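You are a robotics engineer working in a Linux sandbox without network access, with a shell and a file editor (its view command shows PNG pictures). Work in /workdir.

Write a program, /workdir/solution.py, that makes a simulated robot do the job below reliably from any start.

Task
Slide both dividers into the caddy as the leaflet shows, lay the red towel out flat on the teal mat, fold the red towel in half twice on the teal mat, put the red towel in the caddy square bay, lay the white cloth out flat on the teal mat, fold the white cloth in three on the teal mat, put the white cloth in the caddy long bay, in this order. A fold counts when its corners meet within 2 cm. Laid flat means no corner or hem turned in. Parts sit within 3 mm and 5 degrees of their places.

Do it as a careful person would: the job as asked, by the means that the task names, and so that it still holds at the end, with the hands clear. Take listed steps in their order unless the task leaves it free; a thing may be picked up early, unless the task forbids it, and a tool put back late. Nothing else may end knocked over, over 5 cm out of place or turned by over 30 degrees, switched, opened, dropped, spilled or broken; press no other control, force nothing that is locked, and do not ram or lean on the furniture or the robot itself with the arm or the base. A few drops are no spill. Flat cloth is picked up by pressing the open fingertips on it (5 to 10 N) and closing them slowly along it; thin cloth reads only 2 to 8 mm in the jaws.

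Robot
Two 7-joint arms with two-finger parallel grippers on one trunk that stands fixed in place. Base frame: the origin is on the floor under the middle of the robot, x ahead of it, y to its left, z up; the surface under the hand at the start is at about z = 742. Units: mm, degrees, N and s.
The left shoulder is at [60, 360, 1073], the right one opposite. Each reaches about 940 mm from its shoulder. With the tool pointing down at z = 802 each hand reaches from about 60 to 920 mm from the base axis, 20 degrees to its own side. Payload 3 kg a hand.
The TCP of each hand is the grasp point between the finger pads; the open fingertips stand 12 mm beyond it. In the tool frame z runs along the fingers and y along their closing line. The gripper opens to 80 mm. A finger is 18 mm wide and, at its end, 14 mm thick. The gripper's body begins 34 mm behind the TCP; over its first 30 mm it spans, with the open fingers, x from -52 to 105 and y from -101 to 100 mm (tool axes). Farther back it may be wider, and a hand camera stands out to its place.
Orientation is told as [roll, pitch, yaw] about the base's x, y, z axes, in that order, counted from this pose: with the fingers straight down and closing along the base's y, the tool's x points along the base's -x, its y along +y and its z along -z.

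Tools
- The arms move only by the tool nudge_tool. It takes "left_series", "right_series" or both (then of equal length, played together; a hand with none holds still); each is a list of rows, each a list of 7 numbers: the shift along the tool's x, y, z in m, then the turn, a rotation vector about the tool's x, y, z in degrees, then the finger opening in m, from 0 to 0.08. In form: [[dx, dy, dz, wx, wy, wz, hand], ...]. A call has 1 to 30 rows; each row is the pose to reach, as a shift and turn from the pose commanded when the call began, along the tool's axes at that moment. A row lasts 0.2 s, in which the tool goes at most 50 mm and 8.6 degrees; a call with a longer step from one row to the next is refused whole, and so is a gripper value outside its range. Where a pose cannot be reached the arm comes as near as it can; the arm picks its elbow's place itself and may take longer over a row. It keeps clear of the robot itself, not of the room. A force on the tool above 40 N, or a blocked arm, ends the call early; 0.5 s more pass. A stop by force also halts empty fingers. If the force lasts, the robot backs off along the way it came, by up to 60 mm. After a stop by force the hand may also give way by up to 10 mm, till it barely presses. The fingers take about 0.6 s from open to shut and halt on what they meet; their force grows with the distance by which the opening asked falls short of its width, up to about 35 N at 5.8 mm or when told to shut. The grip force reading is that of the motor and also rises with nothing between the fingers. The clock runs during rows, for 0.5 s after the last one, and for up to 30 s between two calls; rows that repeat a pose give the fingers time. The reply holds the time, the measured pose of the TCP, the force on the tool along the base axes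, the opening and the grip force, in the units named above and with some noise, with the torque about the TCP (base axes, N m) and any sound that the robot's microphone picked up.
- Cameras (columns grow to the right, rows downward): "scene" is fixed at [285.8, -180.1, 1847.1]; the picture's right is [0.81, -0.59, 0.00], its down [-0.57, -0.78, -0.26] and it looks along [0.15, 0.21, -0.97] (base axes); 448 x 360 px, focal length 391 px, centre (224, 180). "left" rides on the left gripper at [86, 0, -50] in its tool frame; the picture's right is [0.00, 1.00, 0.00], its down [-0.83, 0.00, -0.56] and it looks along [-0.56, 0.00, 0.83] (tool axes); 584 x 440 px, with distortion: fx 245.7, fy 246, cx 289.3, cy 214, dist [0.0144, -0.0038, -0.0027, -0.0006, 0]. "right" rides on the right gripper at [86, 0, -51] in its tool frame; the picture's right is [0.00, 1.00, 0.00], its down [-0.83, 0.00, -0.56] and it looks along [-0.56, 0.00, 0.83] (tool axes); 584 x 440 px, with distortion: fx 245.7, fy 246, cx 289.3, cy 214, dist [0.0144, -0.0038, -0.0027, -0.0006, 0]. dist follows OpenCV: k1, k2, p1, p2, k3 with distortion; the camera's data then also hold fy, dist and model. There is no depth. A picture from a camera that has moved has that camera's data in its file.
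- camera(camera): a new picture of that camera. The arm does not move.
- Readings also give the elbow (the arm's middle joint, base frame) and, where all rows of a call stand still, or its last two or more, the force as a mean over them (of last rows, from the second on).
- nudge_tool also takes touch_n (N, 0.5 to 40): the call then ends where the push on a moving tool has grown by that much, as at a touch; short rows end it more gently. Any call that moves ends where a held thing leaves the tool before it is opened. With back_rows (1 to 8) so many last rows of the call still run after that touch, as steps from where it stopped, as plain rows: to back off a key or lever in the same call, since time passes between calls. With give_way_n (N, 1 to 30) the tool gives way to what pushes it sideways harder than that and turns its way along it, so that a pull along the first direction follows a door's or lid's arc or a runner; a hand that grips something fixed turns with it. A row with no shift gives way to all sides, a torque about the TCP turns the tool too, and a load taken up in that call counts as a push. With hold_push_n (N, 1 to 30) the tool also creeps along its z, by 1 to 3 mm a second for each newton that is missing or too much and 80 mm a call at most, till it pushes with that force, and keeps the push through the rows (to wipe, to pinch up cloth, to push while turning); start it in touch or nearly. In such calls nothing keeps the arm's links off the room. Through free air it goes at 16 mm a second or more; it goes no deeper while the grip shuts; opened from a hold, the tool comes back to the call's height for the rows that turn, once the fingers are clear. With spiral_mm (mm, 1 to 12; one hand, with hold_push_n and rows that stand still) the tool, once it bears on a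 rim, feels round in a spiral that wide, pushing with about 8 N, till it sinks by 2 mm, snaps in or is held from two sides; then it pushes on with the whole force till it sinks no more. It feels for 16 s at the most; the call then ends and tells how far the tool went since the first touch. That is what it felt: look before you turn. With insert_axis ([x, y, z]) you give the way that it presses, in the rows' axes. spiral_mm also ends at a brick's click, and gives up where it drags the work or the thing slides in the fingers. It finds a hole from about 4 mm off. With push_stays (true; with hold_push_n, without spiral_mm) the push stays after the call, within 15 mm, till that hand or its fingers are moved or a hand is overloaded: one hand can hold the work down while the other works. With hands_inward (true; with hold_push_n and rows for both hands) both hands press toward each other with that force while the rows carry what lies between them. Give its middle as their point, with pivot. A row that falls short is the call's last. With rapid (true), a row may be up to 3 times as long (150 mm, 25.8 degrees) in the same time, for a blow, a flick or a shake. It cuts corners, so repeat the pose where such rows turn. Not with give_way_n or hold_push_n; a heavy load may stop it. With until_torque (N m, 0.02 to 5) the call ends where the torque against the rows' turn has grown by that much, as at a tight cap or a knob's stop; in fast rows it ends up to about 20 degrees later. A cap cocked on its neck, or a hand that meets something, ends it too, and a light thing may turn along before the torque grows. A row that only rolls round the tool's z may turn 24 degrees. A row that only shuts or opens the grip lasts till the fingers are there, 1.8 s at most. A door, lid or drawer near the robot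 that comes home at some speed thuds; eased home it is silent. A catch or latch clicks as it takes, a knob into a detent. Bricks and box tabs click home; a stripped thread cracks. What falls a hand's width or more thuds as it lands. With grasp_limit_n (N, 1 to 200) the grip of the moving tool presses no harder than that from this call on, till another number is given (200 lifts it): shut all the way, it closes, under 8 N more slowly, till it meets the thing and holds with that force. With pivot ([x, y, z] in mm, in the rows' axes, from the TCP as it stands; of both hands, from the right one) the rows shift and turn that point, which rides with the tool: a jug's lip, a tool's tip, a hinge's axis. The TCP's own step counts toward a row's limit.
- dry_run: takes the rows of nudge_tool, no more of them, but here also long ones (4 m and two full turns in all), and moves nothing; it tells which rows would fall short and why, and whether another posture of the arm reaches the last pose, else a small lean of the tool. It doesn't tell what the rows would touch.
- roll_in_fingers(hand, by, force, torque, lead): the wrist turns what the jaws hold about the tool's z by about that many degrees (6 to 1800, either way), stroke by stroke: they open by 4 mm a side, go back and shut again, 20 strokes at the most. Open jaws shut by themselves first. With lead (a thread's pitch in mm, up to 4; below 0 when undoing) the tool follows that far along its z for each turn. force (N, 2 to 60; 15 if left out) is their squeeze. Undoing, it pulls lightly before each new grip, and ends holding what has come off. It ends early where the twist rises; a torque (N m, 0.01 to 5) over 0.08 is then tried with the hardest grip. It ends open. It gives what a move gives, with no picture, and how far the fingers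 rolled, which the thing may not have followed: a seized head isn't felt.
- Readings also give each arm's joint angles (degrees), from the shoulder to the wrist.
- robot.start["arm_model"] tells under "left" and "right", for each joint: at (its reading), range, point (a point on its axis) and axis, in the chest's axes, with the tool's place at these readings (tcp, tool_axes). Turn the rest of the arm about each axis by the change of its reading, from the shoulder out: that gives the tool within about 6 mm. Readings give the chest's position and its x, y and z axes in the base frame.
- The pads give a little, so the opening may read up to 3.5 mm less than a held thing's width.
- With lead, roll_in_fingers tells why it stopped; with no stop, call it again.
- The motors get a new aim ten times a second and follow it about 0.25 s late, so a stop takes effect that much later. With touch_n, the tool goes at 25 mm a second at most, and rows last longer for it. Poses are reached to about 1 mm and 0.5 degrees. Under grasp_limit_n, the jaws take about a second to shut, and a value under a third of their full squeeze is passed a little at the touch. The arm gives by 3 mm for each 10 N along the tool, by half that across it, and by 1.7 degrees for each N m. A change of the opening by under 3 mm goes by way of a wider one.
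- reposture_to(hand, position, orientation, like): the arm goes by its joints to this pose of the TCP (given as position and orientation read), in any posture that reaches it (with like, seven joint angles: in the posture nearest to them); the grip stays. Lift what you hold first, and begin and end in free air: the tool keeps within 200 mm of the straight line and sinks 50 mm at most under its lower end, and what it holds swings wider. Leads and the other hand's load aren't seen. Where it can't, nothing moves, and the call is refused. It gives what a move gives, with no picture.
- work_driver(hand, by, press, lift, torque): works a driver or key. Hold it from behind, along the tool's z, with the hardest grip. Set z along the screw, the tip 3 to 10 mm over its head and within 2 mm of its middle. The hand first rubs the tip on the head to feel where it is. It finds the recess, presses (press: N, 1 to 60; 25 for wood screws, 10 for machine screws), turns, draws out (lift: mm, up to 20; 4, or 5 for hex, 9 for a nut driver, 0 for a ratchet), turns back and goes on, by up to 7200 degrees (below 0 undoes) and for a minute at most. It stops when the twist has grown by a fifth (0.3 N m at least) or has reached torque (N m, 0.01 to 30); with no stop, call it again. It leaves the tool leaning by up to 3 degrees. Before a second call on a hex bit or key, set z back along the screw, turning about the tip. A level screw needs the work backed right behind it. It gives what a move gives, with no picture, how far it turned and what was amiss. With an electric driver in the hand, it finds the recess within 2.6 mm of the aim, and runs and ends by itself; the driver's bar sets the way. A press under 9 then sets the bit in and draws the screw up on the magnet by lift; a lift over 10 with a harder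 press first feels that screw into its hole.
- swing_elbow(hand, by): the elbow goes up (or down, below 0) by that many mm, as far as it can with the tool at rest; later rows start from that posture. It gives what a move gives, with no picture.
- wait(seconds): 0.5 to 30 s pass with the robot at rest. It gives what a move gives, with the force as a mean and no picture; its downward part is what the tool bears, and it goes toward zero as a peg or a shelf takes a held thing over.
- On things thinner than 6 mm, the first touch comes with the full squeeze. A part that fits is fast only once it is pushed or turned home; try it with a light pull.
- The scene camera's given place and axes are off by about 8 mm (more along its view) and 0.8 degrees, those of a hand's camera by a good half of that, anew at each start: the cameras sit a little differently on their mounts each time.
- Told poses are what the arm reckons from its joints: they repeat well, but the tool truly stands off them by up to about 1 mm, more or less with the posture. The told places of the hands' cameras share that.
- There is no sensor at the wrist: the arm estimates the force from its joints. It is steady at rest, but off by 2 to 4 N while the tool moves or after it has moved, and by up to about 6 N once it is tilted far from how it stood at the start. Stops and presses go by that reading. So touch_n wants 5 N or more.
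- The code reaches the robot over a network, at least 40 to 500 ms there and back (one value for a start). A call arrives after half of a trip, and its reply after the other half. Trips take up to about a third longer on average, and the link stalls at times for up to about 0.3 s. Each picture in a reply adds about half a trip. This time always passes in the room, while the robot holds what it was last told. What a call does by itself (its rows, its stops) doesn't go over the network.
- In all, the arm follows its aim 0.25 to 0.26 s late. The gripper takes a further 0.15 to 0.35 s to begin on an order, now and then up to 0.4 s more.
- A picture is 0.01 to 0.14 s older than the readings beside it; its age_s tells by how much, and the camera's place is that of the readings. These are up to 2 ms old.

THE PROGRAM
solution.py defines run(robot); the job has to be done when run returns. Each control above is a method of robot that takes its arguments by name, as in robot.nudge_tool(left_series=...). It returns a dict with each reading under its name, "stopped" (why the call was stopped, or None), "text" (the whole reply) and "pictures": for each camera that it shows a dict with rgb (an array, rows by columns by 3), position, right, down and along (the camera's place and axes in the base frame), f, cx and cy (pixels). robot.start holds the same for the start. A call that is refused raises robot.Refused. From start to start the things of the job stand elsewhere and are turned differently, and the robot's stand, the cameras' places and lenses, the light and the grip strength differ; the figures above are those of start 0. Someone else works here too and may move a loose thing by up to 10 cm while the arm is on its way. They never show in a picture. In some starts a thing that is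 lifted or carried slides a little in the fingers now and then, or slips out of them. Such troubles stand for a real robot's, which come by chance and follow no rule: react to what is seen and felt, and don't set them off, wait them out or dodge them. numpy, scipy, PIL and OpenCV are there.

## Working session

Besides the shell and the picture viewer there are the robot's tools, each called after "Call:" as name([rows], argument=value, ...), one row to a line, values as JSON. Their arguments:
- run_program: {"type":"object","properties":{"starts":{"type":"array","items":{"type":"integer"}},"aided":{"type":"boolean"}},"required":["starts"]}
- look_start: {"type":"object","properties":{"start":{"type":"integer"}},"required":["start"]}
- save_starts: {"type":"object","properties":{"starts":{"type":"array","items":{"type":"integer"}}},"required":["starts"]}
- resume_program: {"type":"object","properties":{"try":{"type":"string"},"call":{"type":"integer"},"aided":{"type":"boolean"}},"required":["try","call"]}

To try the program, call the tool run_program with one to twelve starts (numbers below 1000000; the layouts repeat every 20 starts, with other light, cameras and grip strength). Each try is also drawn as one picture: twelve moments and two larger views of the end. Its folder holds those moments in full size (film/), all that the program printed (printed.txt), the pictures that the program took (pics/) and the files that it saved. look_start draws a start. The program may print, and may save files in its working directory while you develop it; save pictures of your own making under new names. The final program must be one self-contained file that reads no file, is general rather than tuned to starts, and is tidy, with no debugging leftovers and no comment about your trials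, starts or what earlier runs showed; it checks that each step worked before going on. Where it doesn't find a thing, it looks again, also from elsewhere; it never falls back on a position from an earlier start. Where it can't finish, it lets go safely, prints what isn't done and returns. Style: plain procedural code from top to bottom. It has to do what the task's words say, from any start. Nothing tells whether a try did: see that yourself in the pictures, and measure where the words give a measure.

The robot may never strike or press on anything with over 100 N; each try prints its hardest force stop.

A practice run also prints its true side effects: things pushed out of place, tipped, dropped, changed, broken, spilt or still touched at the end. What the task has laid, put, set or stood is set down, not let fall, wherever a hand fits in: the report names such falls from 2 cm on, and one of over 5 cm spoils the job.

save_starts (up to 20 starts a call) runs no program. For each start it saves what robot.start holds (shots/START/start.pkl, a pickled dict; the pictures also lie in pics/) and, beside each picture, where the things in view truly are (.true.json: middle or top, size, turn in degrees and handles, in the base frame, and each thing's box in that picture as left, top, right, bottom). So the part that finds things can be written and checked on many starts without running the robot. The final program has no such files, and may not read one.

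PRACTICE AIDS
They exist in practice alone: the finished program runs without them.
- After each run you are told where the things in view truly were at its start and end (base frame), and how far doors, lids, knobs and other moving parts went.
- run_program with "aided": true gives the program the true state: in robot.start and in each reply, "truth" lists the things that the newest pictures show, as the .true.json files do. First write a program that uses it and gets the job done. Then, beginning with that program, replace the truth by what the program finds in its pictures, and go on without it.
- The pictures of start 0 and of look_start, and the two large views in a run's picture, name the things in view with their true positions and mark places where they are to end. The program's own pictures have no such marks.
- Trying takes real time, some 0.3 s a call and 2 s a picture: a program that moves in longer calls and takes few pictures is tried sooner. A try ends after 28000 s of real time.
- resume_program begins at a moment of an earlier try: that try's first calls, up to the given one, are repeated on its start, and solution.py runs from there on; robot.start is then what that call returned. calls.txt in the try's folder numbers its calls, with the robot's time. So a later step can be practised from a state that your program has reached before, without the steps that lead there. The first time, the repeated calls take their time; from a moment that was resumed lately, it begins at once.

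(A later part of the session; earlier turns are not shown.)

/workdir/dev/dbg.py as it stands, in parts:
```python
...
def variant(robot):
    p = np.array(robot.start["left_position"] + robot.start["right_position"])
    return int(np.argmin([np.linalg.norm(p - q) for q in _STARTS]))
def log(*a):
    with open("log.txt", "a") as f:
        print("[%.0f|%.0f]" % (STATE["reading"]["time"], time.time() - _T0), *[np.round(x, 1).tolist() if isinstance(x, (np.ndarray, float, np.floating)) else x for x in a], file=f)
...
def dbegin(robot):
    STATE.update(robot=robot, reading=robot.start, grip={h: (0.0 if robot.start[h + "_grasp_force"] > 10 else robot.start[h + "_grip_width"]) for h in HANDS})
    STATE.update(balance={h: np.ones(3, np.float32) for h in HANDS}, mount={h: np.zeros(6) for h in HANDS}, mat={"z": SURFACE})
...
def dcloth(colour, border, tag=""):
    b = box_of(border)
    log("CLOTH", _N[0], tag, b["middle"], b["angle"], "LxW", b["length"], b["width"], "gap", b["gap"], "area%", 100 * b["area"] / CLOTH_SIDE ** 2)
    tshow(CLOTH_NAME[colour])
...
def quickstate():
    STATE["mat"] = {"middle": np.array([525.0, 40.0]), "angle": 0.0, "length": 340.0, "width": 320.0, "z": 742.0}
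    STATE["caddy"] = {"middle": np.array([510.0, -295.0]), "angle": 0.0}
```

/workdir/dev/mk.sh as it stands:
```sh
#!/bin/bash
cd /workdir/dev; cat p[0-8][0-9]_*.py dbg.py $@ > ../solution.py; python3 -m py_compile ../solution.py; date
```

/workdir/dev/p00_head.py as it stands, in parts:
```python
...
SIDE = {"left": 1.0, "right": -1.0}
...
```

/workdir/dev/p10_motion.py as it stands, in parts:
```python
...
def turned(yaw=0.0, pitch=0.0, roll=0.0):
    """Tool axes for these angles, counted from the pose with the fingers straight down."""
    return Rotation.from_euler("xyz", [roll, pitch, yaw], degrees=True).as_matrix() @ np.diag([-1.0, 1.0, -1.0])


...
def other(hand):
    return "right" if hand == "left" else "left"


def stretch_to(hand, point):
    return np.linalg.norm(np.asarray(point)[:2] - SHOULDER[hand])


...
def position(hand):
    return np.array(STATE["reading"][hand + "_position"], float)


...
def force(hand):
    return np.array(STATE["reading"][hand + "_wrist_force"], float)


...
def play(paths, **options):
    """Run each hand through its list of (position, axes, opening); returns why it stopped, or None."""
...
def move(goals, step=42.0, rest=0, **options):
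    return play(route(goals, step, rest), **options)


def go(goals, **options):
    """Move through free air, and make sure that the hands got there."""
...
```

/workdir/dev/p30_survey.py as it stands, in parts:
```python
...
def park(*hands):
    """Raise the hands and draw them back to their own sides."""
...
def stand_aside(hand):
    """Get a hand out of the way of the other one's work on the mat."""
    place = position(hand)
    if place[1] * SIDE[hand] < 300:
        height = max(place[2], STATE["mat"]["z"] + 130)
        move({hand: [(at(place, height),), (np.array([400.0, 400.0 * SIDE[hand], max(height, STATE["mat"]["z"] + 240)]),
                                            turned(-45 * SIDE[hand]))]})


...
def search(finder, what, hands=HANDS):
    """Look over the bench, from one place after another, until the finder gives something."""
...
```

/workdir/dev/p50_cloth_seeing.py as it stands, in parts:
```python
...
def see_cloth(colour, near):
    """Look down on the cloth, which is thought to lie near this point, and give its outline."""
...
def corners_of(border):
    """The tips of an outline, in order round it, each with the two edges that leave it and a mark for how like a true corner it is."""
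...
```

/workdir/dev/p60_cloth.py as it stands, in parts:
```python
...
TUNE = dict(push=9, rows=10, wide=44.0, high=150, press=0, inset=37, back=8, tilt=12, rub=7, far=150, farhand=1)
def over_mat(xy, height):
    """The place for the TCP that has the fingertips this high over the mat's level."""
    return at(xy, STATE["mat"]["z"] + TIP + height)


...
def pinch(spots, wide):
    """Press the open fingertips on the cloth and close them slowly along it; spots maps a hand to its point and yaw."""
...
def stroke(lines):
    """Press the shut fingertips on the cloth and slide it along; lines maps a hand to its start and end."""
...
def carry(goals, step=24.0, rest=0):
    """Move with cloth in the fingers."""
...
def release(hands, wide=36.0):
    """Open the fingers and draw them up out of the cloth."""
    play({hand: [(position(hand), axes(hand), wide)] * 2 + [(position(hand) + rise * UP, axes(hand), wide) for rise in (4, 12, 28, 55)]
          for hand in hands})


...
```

Call:
run_program(starts=[0,1,2,3,4,5,6,7,8,9,10,11], aided=true)

```text
start 0: the program ran to its end; ended at 199 s after 84 calls; force stops 13, the hardest at 40 N; side effects: none; picture: runs/012_start0/film.png
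truly, at the start (base frame, mm): long divider middle [510.0, 476.0, 769.0], turned -90.0 degrees; short divider middle [510.0, 417.0, 769.0], turned -90.0 degrees; red towel middle [449.0, 309.0, 756.0], its own corners [[382.0, 377.0, 753.0], [386.0, 242.0, 742.0], [508.0, 230.0, 749.0], [533.0, 359.0, 741.0]], 31% lying open; teal mat top [525.0, 40.0, 742.0], turned -90.0 degrees; caddy square bay top [457.0, -232.0, 744.0], turned -90.0 degrees; white cloth middle [624.0, 300.0, 755.0], its own corners [[575.0, 381.0, 741.0], [577.0, 242.0, 741.0], [705.0, 211.0, 741.0], [681.0, 391.0, 741.0]], 36% lying open; caddy long bay top [510.0, -382.0, 744.0], turned -90.0 degrees; caddy middle [510.0, -295.0, 760.0], turned -90.0 degrees; leaflet middle [883.0, -29.0, 873.0], turned -98.0 degrees
truly, at the end (base frame, mm): long divider middle [510.0, 476.0, 769.0], turned -90.0 degrees; short divider middle [510.0, 417.0, 769.0], turned -90.0 degrees; red towel middle [470.0, 270.0, 750.0], its own corners [[377.0, 377.0, 753.0], [385.0, 211.0, 742.0], [562.0, 128.0, 744.0], [579.0, 360.0, 741.0]], 64% lying open; teal mat top [525.0, 40.0, 742.0], turned -90.0 degrees; caddy square bay top [457.0, -232.0, 744.0], turned -90.0 degrees; white cloth middle [625.0, 298.0, 755.0], its own corners [[575.0, 382.0, 741.0], [589.0, 240.0, 741.0], [705.0, 210.0, 741.0], [681.0, 391.0, 741.0]], 36% lying open; caddy long bay top [510.0, -382.0, 744.0], turned -90.0 degrees; leaflet middle [883.0, -29.0, 873.0], turned -98.0 degrees; caddy middle [510.0, -295.0, 760.0], turned -90.0 degrees
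FAILED the red towel does not lie flat

start 1: the program ran to its end; ended at 217 s after 81 calls; force stops 3, the hardest at 40 N; side effects: none; picture: runs/012_start1/film.png
truly, at the start (base frame, mm): long divider middle [510.0, 476.0, 769.0], turned -90.0 degrees; short divider middle [510.0, 417.0, 769.0], turned -90.0 degrees; red towel middle [449.0, 310.0, 756.0], its own corners [[382.0, 377.0, 753.0], [386.0, 243.0, 742.0], [508.0, 230.0, 749.0], [533.0, 359.0, 741.0]], 31% lying open; teal mat top [525.0, 40.0, 742.0], turned -90.0 degrees; caddy square bay top [458.0, -232.0, 744.0], turned -90.0 degrees; white cloth middle [624.0, 300.0, 755.0], its own corners [[575.0, 381.0, 741.0], [577.0, 242.0, 741.0], [705.0, 212.0, 741.0], [681.0, 391.0, 741.0]], 36% lying open; caddy long bay top [510.0, -382.0, 744.0], turned -90.0 degrees; caddy middle [510.0, -295.0, 760.0], turned -90.0 degrees; leaflet middle [869.0, -161.0, 873.0], turned -82.0 degrees; stock carton middle [915.0, 500.0, 795.0], turned -94.0 degrees
truly, at the end (base frame, mm): long divider middle [510.0, 476.0, 769.0], turned -90.0 degrees; short divider middle [510.0, 417.0, 769.0], turned -90.0 degrees; red towel middle [449.0, 310.0, 756.0], its own corners [[382.0, 377.0, 753.0], [386.0, 243.0, 742.0], [508.0, 230.0, 748.0], [534.0, 358.0, 741.0]], 31% lying open; teal mat top [525.0, 40.0, 742.0], turned -90.0 degrees; caddy square bay top [458.0, -232.0, 744.0], turned -90.0 degrees; white cloth middle [518.0, 89.0, 753.0], its own corners [[465.0, -58.0, 743.0], [524.0, 159.0, 760.0], [641.0, 143.0, 743.0], [390.0, 161.0, 743.0]], 51% lying open; caddy long bay top [510.0, -382.0, 744.0], turned -90.0 degrees; caddy middle [510.0, -295.0, 760.0], turned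 -90.0 degrees
white cloth: the fingers did not catch the cloth
FAILED the white cloth does not lie flat

start 2: the program ran to its end; ended at 157 s after 64 calls; force stops 0; side effects: none; picture: runs/012_start2/film.png
truly, at the start (base frame, mm): long divider middle [510.0, 476.0, 769.0], turned -90.0 degrees; short divider middle [510.0, 417.0, 769.0], turned -90.0 degrees; red towel middle [449.0, 310.0, 756.0], its own corners [[382.0, 377.0, 753.0], [386.0, 243.0, 742.0], [508.0, 230.0, 749.0], [533.0, 359.0, 741.0]], 31% lying open; teal mat top [525.0, 40.0, 742.0], turned -90.0 degrees; caddy square bay top [458.0, -232.0, 744.0], turned -90.0 degrees; white cloth middle [624.0, 300.0, 755.0], its own corners [[575.0, 381.0, 741.0], [577.0, 242.0, 741.0], [705.0, 212.0, 741.0], [681.0, 391.0, 741.0]], 36% lying open; caddy long bay top [510.0, -382.0, 744.0], turned -90.0 degrees; caddy middle [510.0, -295.0, 760.0], turned -90.0 degrees
truly, at the end (base frame, mm): long divider middle [510.0, 476.0, 769.0], turned -90.0 degrees; short divider middle [510.0, 417.0, 769.0], turned -90.0 degrees; red towel middle [449.0, 310.0, 756.0], its own corners [[382.0, 377.0, 753.0], [386.0, 243.0, 742.0], [508.0, 230.0, 749.0], [533.0, 359.0, 741.0]], 31% lying open; teal mat top [525.0, 40.0, 742.0], turned -90.0 degrees; caddy square bay top [458.0, -232.0, 744.0], turned -90.0 degrees; white cloth middle [624.0, 300.0, 755.0], its own corners [[575.0, 381.0, 741.0], [577.0, 242.0, 741.0], [705.0, 212.0, 741.0], [681.0, 391.0, 741.0]], 36% lying open; caddy long bay top [510.0, -382.0, 744.0], turned -90.0 degrees; caddy middle [510.0, -295.0, 760.0], turned -90.0 degrees
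red towel: a hand did not get to its place
red towel: a hand did not get to its place
red towel: a hand did not get to its place
red towel: a hand did not get to its place
red towel: a hand did not get to its place
red towel: a hand did not get to its place
red towel: a hand did not get to its place
red towel: a hand did not get to its place
red towel: a hand did not get to its place
FAILED the red towel does not lie flat

start 3: the program ran to its end; ended at 195 s after 81 calls; force stops 0; side effects: none; picture: runs/012_start3/film.png
truly, at the start (base frame, mm): long divider middle [510.0, 476.0, 769.0], turned -90.0 degrees; short divider middle [510.0, 417.0, 769.0], turned -90.0 degrees; red towel middle [449.0, 309.0, 756.0], its own corners [[382.0, 377.0, 753.0], [386.0, 242.0, 742.0], [508.0, 230.0, 749.0], [533.0, 359.0, 741.0]], 31% lying open; teal mat top [525.0, 40.0, 742.0], turned -90.0 degrees; caddy square bay top [457.0, -232.0, 744.0], turned -90.0 degrees; white cloth middle [624.0, 300.0, 755.0], its own corners [[575.0, 381.0, 741.0], [577.0, 242.0, 741.0], [705.0, 211.0, 741.0], [681.0, 391.0, 741.0]], 36% lying open; caddy long bay top [510.0, -382.0, 744.0], turned -90.0 degrees; caddy middle [510.0, -295.0, 760.0], turned -90.0 degrees; leaflet middle [865.0, 2.0, 873.0], turned -102.0 degrees; stock carton middle [915.0, 500.0, 795.0], turned -94.0 degrees
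truly, at the end (base frame, mm): long divider middle [510.0, 476.0, 769.0], turned -90.0 degrees; short divider middle [510.0, 417.0, 769.0], turned -90.0 degrees; red towel middle [450.0, 309.0, 756.0], its own corners [[382.0, 377.0, 753.0], [386.0, 242.0, 742.0], [508.0, 230.0, 749.0], [533.0, 359.0, 741.0]], 32% lying open; teal mat top [525.0, 40.0, 742.0], turned -90.0 degrees; caddy square bay top [457.0, -232.0, 744.0], turned -90.0 degrees; white cloth middle [572.0, 53.0, 747.0], its own corners [[444.0, 165.0, 743.0], [508.0, 83.0, 745.0], [645.0, -72.0, 743.0], [702.0, 143.0, 743.0]], 69% lying open; caddy long bay top [510.0, -382.0, 744.0], turned -90.0 degrees; caddy middle [510.0, -295.0, 760.0], turned -90.0 degrees; leaflet middle [865.0, 2.0, 873.0], turned -102.0 degrees
FAILED the white cloth does not lie flat

start 4: the program ran to its end; ended at 191 s after 81 calls; force stops 18, the hardest at 40 N; side effects: none; picture: runs/012_start4/film.png
truly, at the start (base frame, mm): long divider middle [510.0, 476.0, 769.0], turned -90.0 degrees; short divider middle [510.0, 417.0, 769.0], turned -90.0 degrees; red towel middle [449.0, 310.0, 756.0], its own corners [[382.0, 377.0, 753.0], [386.0, 243.0, 742.0], [508.0, 230.0, 749.0], [533.0, 359.0, 741.0]], 31% lying open; teal mat top [525.0, 40.0, 742.0], turned -90.0 degrees; caddy square bay top [458.0, -232.0, 744.0], turned -90.0 degrees; white cloth middle [624.0, 300.0, 755.0], its own corners [[575.0, 381.0, 741.0], [577.0, 242.0, 741.0], [705.0, 212.0, 741.0], [681.0, 391.0, 741.0]], 36% lying open; caddy long bay top [510.0, -382.0, 744.0], turned -90.0 degrees; caddy middle [510.0, -295.0, 760.0], turned -90.0 degrees
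truly, at the end (base frame, mm): long divider middle [510.0, 476.0, 769.0], turned -90.0 degrees; short divider middle [510.0, 417.0, 769.0], turned -90.0 degrees; red towel middle [472.0, 260.0, 749.0], its own corners [[374.0, 375.0, 752.0], [385.0, 201.0, 742.0], [565.0, 113.0, 745.0], [572.0, 362.0, 741.0]], 66% lying open; teal mat top [525.0, 40.0, 742.0], turned -90.0 degrees; caddy square bay top [458.0, -232.0, 744.0], turned -90.0 degrees; white cloth middle [627.0, 297.0, 755.0], its own corners [[574.0, 384.0, 741.0], [584.0, 231.0, 741.0], [706.0, 206.0, 741.0], [680.0, 392.0, 741.0]], 37% lying open; caddy long bay top [510.0, -382.0, 744.0], turned -90.0 degrees; leaflet middle [881.0, -134.0, 873.0], turned -95.0 degrees; caddy middle [510.0, -295.0, 760.0], turned -90.0 degrees
FAILED the red towel does not lie flat

start 5: the program ran to its end; ended at 224 s after 83 calls; force stops 5, the hardest at 40 N; side effects: none; picture: runs/012_start5/film.png
truly, at the start (base frame, mm): long divider middle [510.0, 476.0, 769.0], turned -90.0 degrees; short divider middle [510.0, 417.0, 769.0], turned -90.0 degrees; red towel middle [449.0, 310.0, 756.0], its own corners [[382.0, 377.0, 753.0], [386.0, 243.0, 742.0], [508.0, 230.0, 749.0], [533.0, 359.0, 741.0]], 31% lying open; teal mat top [525.0, 40.0, 742.0], turned -90.0 degrees; caddy square bay top [458.0, -232.0, 744.0], turned -90.0 degrees; white cloth middle [624.0, 300.0, 755.0], its own corners [[575.0, 381.0, 741.0], [577.0, 242.0, 741.0], [705.0, 212.0, 741.0], [681.0, 391.0, 741.0]], 36% lying open; caddy long bay top [510.0, -382.0, 744.0], turned -90.0 degrees; caddy middle [510.0, -295.0, 760.0], turned -90.0 degrees; leaflet middle [880.0, 42.0, 873.0], turned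 -87.0 degrees
truly, at the end (base frame, mm): long divider middle [510.0, 476.0, 769.0], turned -90.0 degrees; short divider middle [510.0, 417.0, 769.0], turned -90.0 degrees; red towel middle [449.0, 310.0, 756.0], its own corners [[382.0, 377.0, 753.0], [386.0, 243.0, 742.0], [508.0, 230.0, 749.0], [533.0, 359.0, 741.0]], 31% lying open; teal mat top [525.0, 40.0, 742.0], turned -90.0 degrees; caddy square bay top [458.0, -232.0, 744.0], turned -90.0 degrees; white cloth middle [492.0, 46.0, 746.0], its own corners [[368.0, 170.0, 743.0], [370.0, -64.0, 743.0], [603.0, -75.0, 743.0], [576.0, 160.0, 743.0]], 79% lying open; caddy long bay top [510.0, -382.0, 744.0], turned -90.0 degrees; caddy middle [510.0, -295.0, 760.0], turned -90.0 degrees
white cloth: the fingers did not catch the cloth
FAILED the white cloth does not lie flat

start 6: the program ran to its end; ended at 134 s after 54 calls; force stops 0; side effects: none; picture: runs/012_start6/film.png
truly, at the start (base frame, mm): long divider middle [510.0, 476.0, 769.0], turned -90.0 degrees; short divider middle [510.0, 417.0, 769.0], turned -90.0 degrees; red towel middle [449.0, 309.0, 756.0], its own corners [[382.0, 377.0, 753.0], [386.0, 242.0, 742.0], [508.0, 230.0, 749.0], [533.0, 359.0, 741.0]], 31% lying open; teal mat top [525.0, 40.0, 742.0], turned -90.0 degrees; caddy square bay top [457.0, -232.0, 744.0], turned -90.0 degrees; white cloth middle [624.0, 300.0, 755.0], its own corners [[575.0, 381.0, 741.0], [577.0, 242.0, 741.0], [705.0, 211.0, 741.0], [681.0, 391.0, 741.0]], 36% lying open; caddy long bay top [510.0, -382.0, 744.0], turned -90.0 degrees; leaflet middle [825.0, 55.0, 873.0], turned -90.0 degrees; caddy middle [510.0, -295.0, 760.0], turned -90.0 degrees
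truly, at the end (base frame, mm): long divider middle [510.0, 476.0, 769.0], turned -90.0 degrees; short divider middle [510.0, 417.0, 769.0], turned -90.0 degrees; red towel middle [449.0, 309.0, 756.0], its own corners [[382.0, 377.0, 753.0], [386.0, 242.0, 742.0], [508.0, 230.0, 749.0], [533.0, 359.0, 741.0]], 31% lying open; teal mat top [525.0, 40.0, 742.0], turned -90.0 degrees; caddy square bay top [457.0, -232.0, 744.0], turned -90.0 degrees; white cloth middle [624.0, 300.0, 755.0], its own corners [[575.0, 381.0, 741.0], [577.0, 242.0, 741.0], [705.0, 211.0, 741.0], [681.0, 391.0, 741.0]], 36% lying open; caddy long bay top [510.0, -382.0, 744.0], turned -90.0 degrees; caddy middle [510.0, -295.0, 760.0], turned -90.0 degrees
red towel: a hand did not get to its place
red towel: a hand did not get to its place
red towel: a hand did not get to its place
red towel: a hand did not get to its place
red towel: a hand did not get to its place
red towel: a hand did not get to its place
red towel: a hand did not get to its place
red towel: a hand did not get to its place
red towel: a hand did not get to its place
FAILED the red towel does not lie flat

start 7: the program ran to its end; ended at 185 s after 69 calls; force stops 2, the hardest at 40 N; side effects: none; picture: runs/012_start7/film.png
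truly, at the start (base frame, mm): long divider middle [510.0, 476.0, 769.0], turned -90.0 degrees; short divider middle [510.0, 417.0, 769.0], turned -90.0 degrees; red towel middle [449.0, 309.0, 756.0], its own corners [[382.0, 377.0, 753.0], [386.0, 242.0, 742.0], [508.0, 230.0, 749.0], [533.0, 359.0, 741.0]], 31% lying open; teal mat top [525.0, 40.0, 742.0], turned -90.0 degrees; caddy square bay top [457.0, -232.0, 744.0], turned -90.0 degrees; white cloth middle [624.0, 300.0, 755.0], its own corners [[575.0, 381.0, 741.0], [577.0, 242.0, 741.0], [705.0, 211.0, 741.0], [681.0, 391.0, 741.0]], 36% lying open; caddy long bay top [510.0, -382.0, 744.0], turned -90.0 degrees; caddy middle [510.0, -295.0, 760.0], turned -90.0 degrees; leaflet middle [831.0, -100.0, 873.0], turned -90.0 degrees
truly, at the end (base frame, mm): long divider middle [510.0, 476.0, 769.0], turned -90.0 degrees; short divider middle [510.0, 417.0, 769.0], turned -90.0 degrees; red towel middle [449.0, 309.0, 756.0], its own corners [[382.0, 377.0, 753.0], [386.0, 242.0, 742.0], [508.0, 230.0, 749.0], [533.0, 359.0, 741.0]], 31% lying open; teal mat top [525.0, 40.0, 742.0], turned -90.0 degrees; caddy square bay top [457.0, -232.0, 744.0], turned -90.0 degrees; white cloth middle [516.0, 14.0, 745.0], its own corners [[363.0, 102.0, 743.0], [439.0, 0.0, 743.0], [643.0, -89.0, 743.0], [611.0, 158.0, 743.0]], 82% lying open; caddy long bay top [510.0, -382.0, 744.0], turned -90.0 degrees; caddy middle [510.0, -295.0, 760.0], turned -90.0 degrees; leaflet middle [831.0, -100.0, 873.0], turned -90.0 degrees
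FAILED the white cloth does not lie flat

start 8: the program ran to its end; ended at 160 s after 70 calls; force stops 7, the hardest at 40 N; side effects: none; picture: runs/012_start8/film.png
truly, at the start (base frame, mm): long divider middle [510.0, 476.0, 769.0], turned -90.0 degrees; short divider middle [510.0, 417.0, 769.0], turned -90.0 degrees; red towel middle [449.0, 310.0, 756.0], its own corners [[382.0, 377.0, 753.0], [386.0, 243.0, 742.0], [508.0, 230.0, 749.0], [533.0, 359.0, 741.0]], 31% lying open; teal mat top [525.0, 40.0, 742.0], turned -90.0 degrees; caddy square bay top [458.0, -232.0, 744.0], turned -90.0 degrees; white cloth middle [624.0, 300.0, 755.0], its own corners [[575.0, 381.0, 741.0], [577.0, 242.0, 741.0], [705.0, 212.0, 741.0], [681.0, 391.0, 741.0]], 36% lying open; caddy long bay top [510.0, -382.0, 744.0], turned -90.0 degrees; caddy middle [510.0, -295.0, 760.0], turned -90.0 degrees
truly, at the end (base frame, mm): long divider middle [510.0, 476.0, 769.0], turned -90.0 degrees; short divider middle [510.0, 417.0, 769.0], turned -90.0 degrees; red towel middle [464.0, 282.0, 751.0], its own corners [[382.0, 377.0, 753.0], [381.0, 228.0, 742.0], [551.0, 143.0, 744.0], [571.0, 365.0, 741.0]], 58% lying open; teal mat top [525.0, 40.0, 742.0], turned -90.0 degrees; caddy square bay top [458.0, -232.0, 744.0], turned -90.0 degrees; white cloth middle [624.0, 300.0, 755.0], its own corners [[575.0, 381.0, 741.0], [581.0, 242.0, 741.0], [705.0, 212.0, 741.0], [681.0, 391.0, 741.0]], 36% lying open; caddy long bay top [510.0, -382.0, 744.0], turned -90.0 degrees; leaflet middle [836.0, -9.0, 873.0], turned -96.0 degrees; caddy middle [510.0, -295.0, 760.0], turned -90.0 degrees
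FAILED the red towel does not lie flat

start 9: the program ran to its end; ended at 165 s after 71 calls; force stops 0; side effects: none; picture: runs/012_start9/film.png
truly, at the start (base frame, mm): long divider middle [510.0, 476.0, 769.0], turned -90.0 degrees; short divider middle [510.0, 417.0, 769.0], turned -90.0 degrees; red towel middle [449.0, 309.0, 756.0], its own corners [[382.0, 377.0, 753.0], [386.0, 242.0, 742.0], [508.0, 230.0, 749.0], [533.0, 359.0, 741.0]], 31% lying open; teal mat top [525.0, 40.0, 742.0], turned -90.0 degrees; caddy square bay top [457.0, -232.0, 744.0], turned -90.0 degrees; white cloth middle [624.0, 300.0, 755.0], its own corners [[575.0, 381.0, 741.0], [577.0, 242.0, 741.0], [705.0, 211.0, 741.0], [681.0, 391.0, 741.0]], 36% lying open; caddy long bay top [510.0, -382.0, 744.0], turned -90.0 degrees; leaflet middle [867.0, -61.0, 873.0], turned -94.0 degrees; caddy middle [510.0, -295.0, 760.0], turned -90.0 degrees
truly, at the end (base frame, mm): long divider middle [510.0, 476.0, 769.0], turned -90.0 degrees; short divider middle [510.0, 417.0, 769.0], turned -90.0 degrees; red towel middle [450.0, 309.0, 756.0], its own corners [[382.0, 377.0, 753.0], [386.0, 242.0, 742.0], [506.0, 228.0, 749.0], [535.0, 357.0, 741.0]], 32% lying open; teal mat top [525.0, 40.0, 742.0], turned -90.0 degrees; caddy square bay top [457.0, -232.0, 744.0], turned -90.0 degrees; white cloth middle [526.0, 26.0, 746.0], its own corners [[605.0, 181.0, 743.0], [387.0, 122.0, 743.0], [461.0, -129.0, 743.0], [554.0, -61.0, 743.0]], 78% lying open; caddy long bay top [510.0, -382.0, 744.0], turned -90.0 degrees; leaflet middle [867.0, -61.0, 873.0], turned -94.0 degrees; caddy middle [510.0, -295.0, 760.0], turned -90.0 degrees
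FAILED the white cloth does not lie flat

start 10: the program ran to its end; ended at 139 s after 55 calls; force stops 0; side effects: none; picture: runs/012_start10/film.png
truly, at the start (base frame, mm): long divider middle [510.0, 476.0, 769.0], turned -90.0 degrees; short divider middle [510.0, 417.0, 769.0], turned -90.0 degrees; red towel middle [449.0, 309.0, 756.0], its own corners [[382.0, 377.0, 753.0], [386.0, 242.0, 742.0], [508.0, 230.0, 749.0], [533.0, 359.0, 741.0]], 31% lying open; teal mat top [525.0, 40.0, 742.0], turned -90.0 degrees; caddy square bay top [457.0, -232.0, 744.0], turned -90.0 degrees; white cloth middle [624.0, 300.0, 755.0], its own corners [[575.0, 381.0, 741.0], [577.0, 242.0, 741.0], [705.0, 211.0, 741.0], [681.0, 391.0, 741.0]], 36% lying open; caddy long bay top [510.0, -382.0, 744.0], turned -90.0 degrees; caddy middle [510.0, -295.0, 760.0], turned -90.0 degrees; stock carton middle [915.0, 500.0, 795.0], turned -94.0 degrees
truly, at the end (base frame, mm): long divider middle [510.0, 476.0, 769.0], turned -90.0 degrees; short divider middle [510.0, 417.0, 769.0], turned -90.0 degrees; red towel middle [449.0, 309.0, 756.0], its own corners [[382.0, 377.0, 753.0], [386.0, 242.0, 742.0], [508.0, 230.0, 749.0], [533.0, 359.0, 741.0]], 31% lying open; teal mat top [525.0, 40.0, 742.0], turned -90.0 degrees; caddy square bay top [457.0, -232.0, 744.0], turned -90.0 degrees; white cloth middle [624.0, 300.0, 755.0], its own corners [[575.0, 381.0, 741.0], [577.0, 242.0, 741.0], [705.0, 211.0, 741.0], [681.0, 391.0, 741.0]], 36% lying open; caddy long bay top [510.0, -382.0, 744.0], turned -90.0 degrees; caddy middle [510.0, -295.0, 760.0], turned -90.0 degrees
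red towel: a hand did not get to its place
red towel: a hand did not get to its place
red towel: a hand did not get to its place
red towel: a hand did not get to its place
red towel: a hand did not get to its place
red towel: a hand did not get to its place
red towel: a hand did not get to its place
red towel: a hand did not get to its place
red towel: a hand did not get to its place
FAILED the red towel does not lie flat

start 11: the program ran to its end; ended at 148 s after 63 calls; force stops 0; side effects: none; picture: runs/012_start11/film.png
truly, at the start (base frame, mm): long divider middle [510.0, 476.0, 769.0], turned -90.0 degrees; short divider middle [510.0, 417.0, 769.0], turned -90.0 degrees; red towel middle [449.0, 310.0, 756.0], its own corners [[382.0, 377.0, 753.0], [386.0, 243.0, 742.0], [508.0, 230.0, 749.0], [533.0, 359.0, 741.0]], 31% lying open; teal mat top [525.0, 40.0, 742.0], turned -90.0 degrees; caddy square bay top [458.0, -232.0, 744.0], turned -90.0 degrees; white cloth middle [624.0, 300.0, 755.0], its own corners [[575.0, 381.0, 741.0], [577.0, 242.0, 741.0], [705.0, 212.0, 741.0], [681.0, 391.0, 741.0]], 36% lying open; caddy long bay top [510.0, -382.0, 744.0], turned -90.0 degrees; caddy middle [510.0, -295.0, 760.0], turned -90.0 degrees
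truly, at the end (base frame, mm): long divider middle [510.0, 476.0, 769.0], turned -90.0 degrees; short divider middle [510.0, 417.0, 769.0], turned -90.0 degrees; red towel middle [449.0, 310.0, 756.0], its own corners [[382.0, 377.0, 753.0], [386.0, 243.0, 742.0], [508.0, 230.0, 749.0], [533.0, 359.0, 741.0]], 31% lying open; teal mat top [525.0, 40.0, 742.0], turned -90.0 degrees; caddy square bay top [458.0, -232.0, 744.0], turned -90.0 degrees; white cloth middle [625.0, 298.0, 754.0], its own corners [[576.0, 381.0, 741.0], [576.0, 242.0, 741.0], [699.0, 200.0, 741.0], [678.0, 395.0, 741.0]], 40% lying open; caddy long bay top [510.0, -382.0, 744.0], turned -90.0 degrees; leaflet middle [816.0, -131.0, 873.0], turned -101.0 degrees; caddy middle [510.0, -295.0, 760.0], turned -90.0 degrees
FAILED the white cloth does not lie flat
```

```bash
cd /workdir; S=160 C=9 python3 dev/sheet.py 12 0 4 1 3 5 7 9; for s in 0 1 2 3; do grep -A3 BARE runs/012_start$s/log.txt | grep -E "BARE|JOLT" | cut -c1-130; done; for s in 0 5 11; do echo == $s; grep -E "JOLT|DRAW|LAY|LIFT|raised" runs/012_start$s/log.txt | cut -c1-150 | sed 's/, /,/g;s/stopped in//' | head -14; done; grep -E "DRAW|TROUBLE" -A1 runs/012_start2/log.txt | head -5 | cut -c1-250
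```

```text
[20|29] BARE left [400.0, 150.0]
[31|43] BARE left [450.0, 110.0]
[20|28] BARE left [480.0, 170.0]
[31|40] BARE left [560.0, 70.0]
[22|30] BARE right [400.0, -60.0]
[32|42] BARE right [450.0, -90.0]
[21|28] BARE right [400.0, 150.0]
[32|41] BARE right [560.0, -50.0]
== 0
[43|61] DRAW left [504.9,230.2] 1.6 [134.7,-310.3]
[58|96] DRAW left [534.3,170.4] 0.3 [105.3,-250.5]
[66|109] JOLT l: [526.0,181.2,759.5] [-12.0,0.1,22.9] F[-1.2,-1.1,0.1] w5.0 g0.1  row 4 (left hand): the force on the tool passed its 
[68|120] JOLT l: [528.5,177.6,758.3] [-11.7,0.2,23.1] F[-0.9,-1.5,0.3] w0.6 g0.0  row 8 (left hand): the force on the tool passed its 
[70|130] JOLT l: [536.4,158.0,758.8] [-11.9,0.3,22.9] F[-0.8,-1.1,0.4] w0.0 g0.1  row 7 (left hand): the force on the tool passed its 
[79|145] DRAW left [540.6,160.5] 0.3 [99.0,-240.6]
[86|160] JOLT l: [534.1,170.4,758.2] [-11.7,0.0,22.5] F[1.1,-9.5,11.4] w2.8 g0.0  row 7 (left hand): the force on the tool passed its 
[95|176] DRAW left [539.9,161.4] 0.2 [99.7,-241.5]
[103|187] JOLT l: [531.8,171.4,758.5] [-11.8,-0.3,22.1] F[-0.3,0.4,-0.5] w1.6 g0.1  row 4 (left hand): the force on the tool passed it
[105|194] JOLT l: [533.9,170.4,758.2] [-11.8,-0.3,22.4] F[-1.7,-0.8,5.5] w0.6 g0.1  row 8 (left hand): the force on the tool passed it
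[108|204] JOLT l: [558.6,106.8,758.2] [-12.0,-0.5,21.9] F[-0.2,-4.4,2.8] w13.2 g0.0  row 12 (left hand): the force on the tool passed 
[116|213] DRAW left [544.0,155.2] 0.2 [95.6,-235.3]
[124|225] JOLT l: [537.1,165.6,759.3] [-11.8,-0.1,22.2] F[-0.5,-1.9,-0.2] w0.6 g0.0  row 7 (left hand): the force on the tool passed i
[133|239] DRAW left [550.6,143.0] 0.4 [89.0,-223.1]
== 5
[22|32] DRAW left [704.0,212.2] 0.5 [-64.8,-292.2]
[38|67] DRAW left [671.6,64.2] 0.7 [-32.5,-144.2]
[53|101] DRAW left [537.3,178.0] 1.7 [-148.1,-258.7]
[69|135] DRAW right [470.3,-16.8] 1.6 [-81.1,-63.9]
[93|169] DRAW right [463.7,-24.2] 1.5 [-74.6,-56.5]
[115|195] DRAW right [442.8,-34.6] 0.8 [-53.6,-46.1]
[137|223] DRAW left [626.5,112.6] 0.4 [12.0,57.3]
[150|241] LAY 2.4 [634.7,167.9] [636.4,-75.2] [-1.0,-0.0]
[169|282] raised 2.0 2.2
[190|323] LAY 3.3 [369.5,167.1] [368.9,-50.9] [1.0,-0.0]
[198|334] JOLT l: [406.2,149.4,756.0] [0.0,0.1,-90.2] F[1.1,-0.1,0.6] w39.0 g0.0 r: [406.7,-32.9,755.9] [-0.6,0.1,89.9] F[1.1,0.7,0.8] w39
[199|337] JOLT l: [406.6,149.8,755.9] [0.0,0.1,-90.2] F[-0.1,0.1,3.4] w39.0 g0.0 r: [406.3,-32.6,756.1] [-0.3,0.1,90.0] F[0.0,0.3,0.5] w37
[201|341] JOLT l: [407.1,149.8,756.3] [0.0,0.1,-90.2] F[1.3,0.4,0.4] w39.0 g0.1 r: [407.9,-33.4,756.1] [-0.3,0.1,89.9] F[0.0,0.4,0.8] w39.
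[203|347] JOLT l: [407.0,149.8,755.6] [0.0,0.1,-90.3] F[-1.0,2.3,11.0] w35.0 g0.3 r: [407.9,-33.3,756.1] [-0.2,-0.2,89.8] F[0.5,0.3,0.6] w
== 11
[23|34] DRAW left [705.7,212.5] 0.6 [-65.2,-291.8]
[37|58] DRAW left [697.7,196.9] 1.3 [-57.2,-276.3]
[51|81] DRAW left [700.0,199.7] 1.1 [-59.5,-279.0]
[66|104] DRAW left [699.5,199.5] 1.2 [-59.0,-278.8]
[80|126] DRAW left [698.5,199.6] 1.7 [-57.9,-278.9]
[94|148] DRAW left [699.1,199.7] 1.2 [-58.6,-279.0]
[108|172] DRAW left [699.2,199.3] 1.2 [-58.7,-278.6]
[122|192] DRAW left [698.9,199.0] 1.2 [-58.3,-278.3]
[136|211] DRAW left [698.3,199.7] 1.3 [-57.8,-279.1]
[46|62] DRAW right [505.3, 229.6] 1.4 [134.5, -310.7]
[51|68] TROUBLE a hand did not get to its place
[51|68]  l: [513.9, 310.4, 1019.8] [0.3, 24.0, 0.2] F[-0.5, 1.4, -2.6] w79.9 g0.1 r: [487.1, 165.5, 859.6] [-10.5, 0.2, 26.0] F[-0.4, 0.6, -1.5] w0.0 g16.5 
--
[58|79] DRAW right [505.4, 229.9] 1.7 [134.4, -311.0]
```

View /workdir/v/a.png

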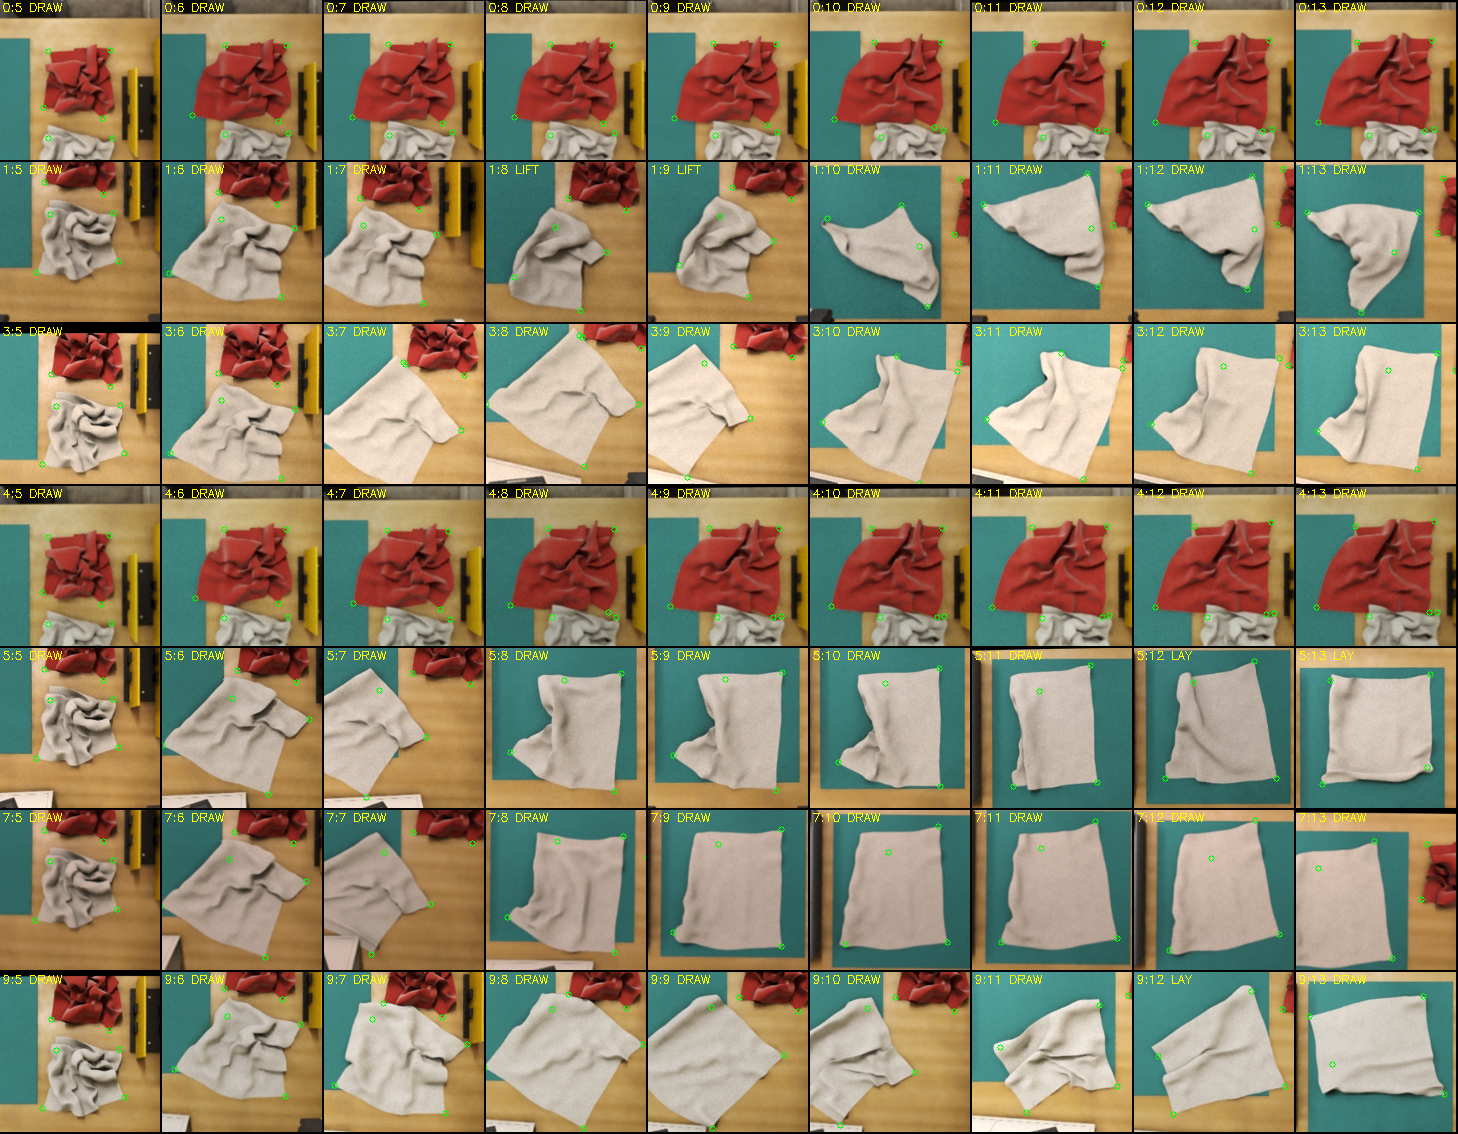

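```bash
cd /workdir; python3 - <<'E'
import glob,re
for d in sorted(glob.glob('runs/012_*'),key=lambda d:int(d.split('start')[1])):
    s=int(d.split('start')[1]); L=open(d+'/log.txt').read().split('\n'); out=[]
    for i,l in enumerate(L):
        if 'DRAW' in l:
            m=re.search(r'DRAW (\w)\w+ \[(\d+).*?, (-?\d+)',l); out.append('\n   '*0+f'| {m[1]}({m[2]},{m[3]})')
        if 'LAY' in l or 'LIFT' in l: out.append('| '+l.split()[1])
        if 'JOLT' in l:
            h=re.search(r'\((\w)\w+ hand',l); h=h[1] if h else 'l'
            m=re.search(h+r': \[(\d+).*?, (-?\d+).*? w(\S+)',l); out.append(f'J{h}{m[1]},{m[2]},w{m[3]}')
        if 'raised' in l: out.append(l.split('] ')[1])
    if s not in (2,6,10,11): print(s,*out)
E
grep -h -m1 "start 3\|arm_model" runs/012_start3/printed.txt; python3 -c "import mujoco; print(mujoco.__version__)"
```

```text
0 | l(504,230) | l(534,170) Jl526,181,w5.0 Jl528,177,w0.6 Jl536,158,w0.0 | l(540,160) Jl534,170,w2.8 | l(539,161) Jl531,171,w1.6 Jl533,170,w0.6 Jl558,106,w13.2 | l(544,155) Jl537,165,w0.6 | l(550,143) Jl546,145,w10.0 | l(554,138) Jl547,144,w0.0 Jl557,123,w0.8 | l(559,127) Jl571,87,w0.0 | l(560,126) Jl551,137,w13.6
1 | l(705,212) | l(531,199) | l(647,283) | LIFT raised 0.0 | LIFT raised 2.3 | l(440,114) | l(615,121) Jl615,65,w0.0 Jl617,44,w0.0 Jl620,31,w0.0 | l(574,111) | l(460,189)
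3 | l(705,210) | l(683,119) | r(389,200) | l(655,16) | r(544,181) | r(489,46) | r(491,51) | l(466,36) | l(450,31)
4 | l(506,231) Jl544,141,w0.0 Jl546,136,w0.0 Jl549,128,w0.0 | l(534,178) Jl525,189,w10.5 Jl534,169,w0.0 | l(541,167) Jl534,173,w13.5 Jl540,158,w2.0 Jl562,105,w0.0 Jl566,97,w0.0 | l(549,149) Jl543,156,w0.0 Jl550,136,w1.5 Jl557,119,w1.0 | l(553,136) Jl545,148,w8.5 | l(555,132) Jl548,139,w0.8 | l(559,125) Jl551,135,w0.0 | l(562,119) Jl554,133,w0.0 Jl559,116,w0.0 | l(564,116) Jl555,126,w13.2
5 | l(704,212) | l(671,64) | l(537,178) | r(470,-16) | r(463,-24) | r(442,-34) | l(626,112) | LAY raised 2.0 2.2 | LAY Jl406,149,w39.0 Jl406,149,w39.0 Jl407,149,w39.0 Jl407,149,w35.0 Jl405,150,w30.0 raised 0.2 2.2
7 | l(705,212) | r(669,63) | r(530,171) | l(452,-13) | l(422,-42) | l(638,134) | l(406,-44) | l(607,153) | l(400,-5) Jl406,5,w13.6 Jl406,-1,w0.0
8 | l(504,230) | l(527,189) Jl547,129,w0.0 Jl550,126,w0.0 Jl552,122,w0.0 | l(534,176) | l(539,164) Jl551,124,w9.9 | l(540,160) | l(542,159) Jl536,164,w7.4 | l(544,158) Jl558,110,w0.6 | l(543,157) Jl563,99,w3.1 | l(548,148)
9 | l(705,210) | l(526,237) | l(685,119) | l(664,41) | l(702,166) | l(701,129) | l(512,166) | LAY raised 2.0 2.0 | r(603,-88)
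3.10.0
```

```bash
cd /workdir/dev; python3 - <<'E'
s=open('p30_survey.py').read()
s=s.replace("if place[1] * SIDE[hand] < 300:","if place[1] * SIDE[hand] < 440:").replace("np.array([400.0, 400.0 * SIDE[hand], max(height","np.array([400.0, 470.0 * SIDE[hand], max(height")
open('p30_survey.py','w').write(s)
E
cat > e12.py <<'E'
def run(robot):
    dbegin(robot); v=variant(robot); quickstate(); park('right')
    col=('red','white')[v%2]; rng=np.random.default_rng(v)
    A=lambda *p:np.array(p,float)
    if col=='white':
        stroke({'left':(A(696,224),A(660,58))}); b=see_cloth(col,A(620,220)); c=min(corners_of(b),key=lambda c:c['tip'][1]); s=c['tip']+16*c['inward']
        stroke({'left':(s,A(610,-85))}); near=A(570,100)
    else:
        TUNE.update(wide=(30,36,44)[v//2%3]); w=TUNE['wide']
        try:
            pinch({'left':((A(399,256)+A(1,1)*(w-30)/2,A(494,244)+A(-1,1)*(w-30)/2)[v//6],(-45,45)[v//6])},w)
            e=(A(420,-90),A(580,-90))[v//6]
            carry({'left':[(over_mat(position('left')[:2]+[0,-30],30),),(over_mat(e,30),),(over_mat(e,6),)]}); release(['left'])
        except Trouble as t: log('TROUBLE',t)
        near=A(480,100)
    b=see_cloth(col,near); dcloth(col,b)
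    pts=[p for p in rng.uniform([360,-100],[690,300],(3000,2)) if cv2.pointPolygonTest(b.astype(np.float32),tuple(p),True)>32 and abs(p[1]-200)>30 and stretch_to('right',p)<780]
    for h,part in (('left',pts[:11]),('right',pts[:11])):
        stand_aside(other(h)); go({h:(over_mat(part[0],80),turned(-45*SIDE[h]),0.0)}); r2=np.random.default_rng(v)
        for p in part:
            yaw=-45*SIDE[h]+r2.choice([-45,0,45]); w=r2.choice([0.0,40.0]); push=int(r2.choice([3,6,9])); t=int(r2.choice([0,0,1,2]))
            pose=turned(yaw)@Rotation.from_euler('xy',[10*(t==1 and w==0),10*(t==2)],degrees=True).as_matrix()
            move({h:[(position(h)+[0,0,18],),(over_mat(p,24),pose,w),(over_mat(p,8),)]},rest=1,step=30.0)
            q=position(h); why=play({h:[(q+[dx,0,0],pose,w) for dx in (0,0,0,0,0,0,2,3,0,0)]},hold_push_n=push)
            log('S',col[0],h[0],int(p[0]),int(p[1]),int(yaw),int(w),push,t if (t!=1 or w==0) else 0,position(h)[2],force(h)[2],re.search(r'row (\d+)',why)[1] if why else 0)
        move({h:(position(h)+[0,0,60],)})
E
./mk.sh e12.py
```

```text
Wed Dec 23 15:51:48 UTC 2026
```

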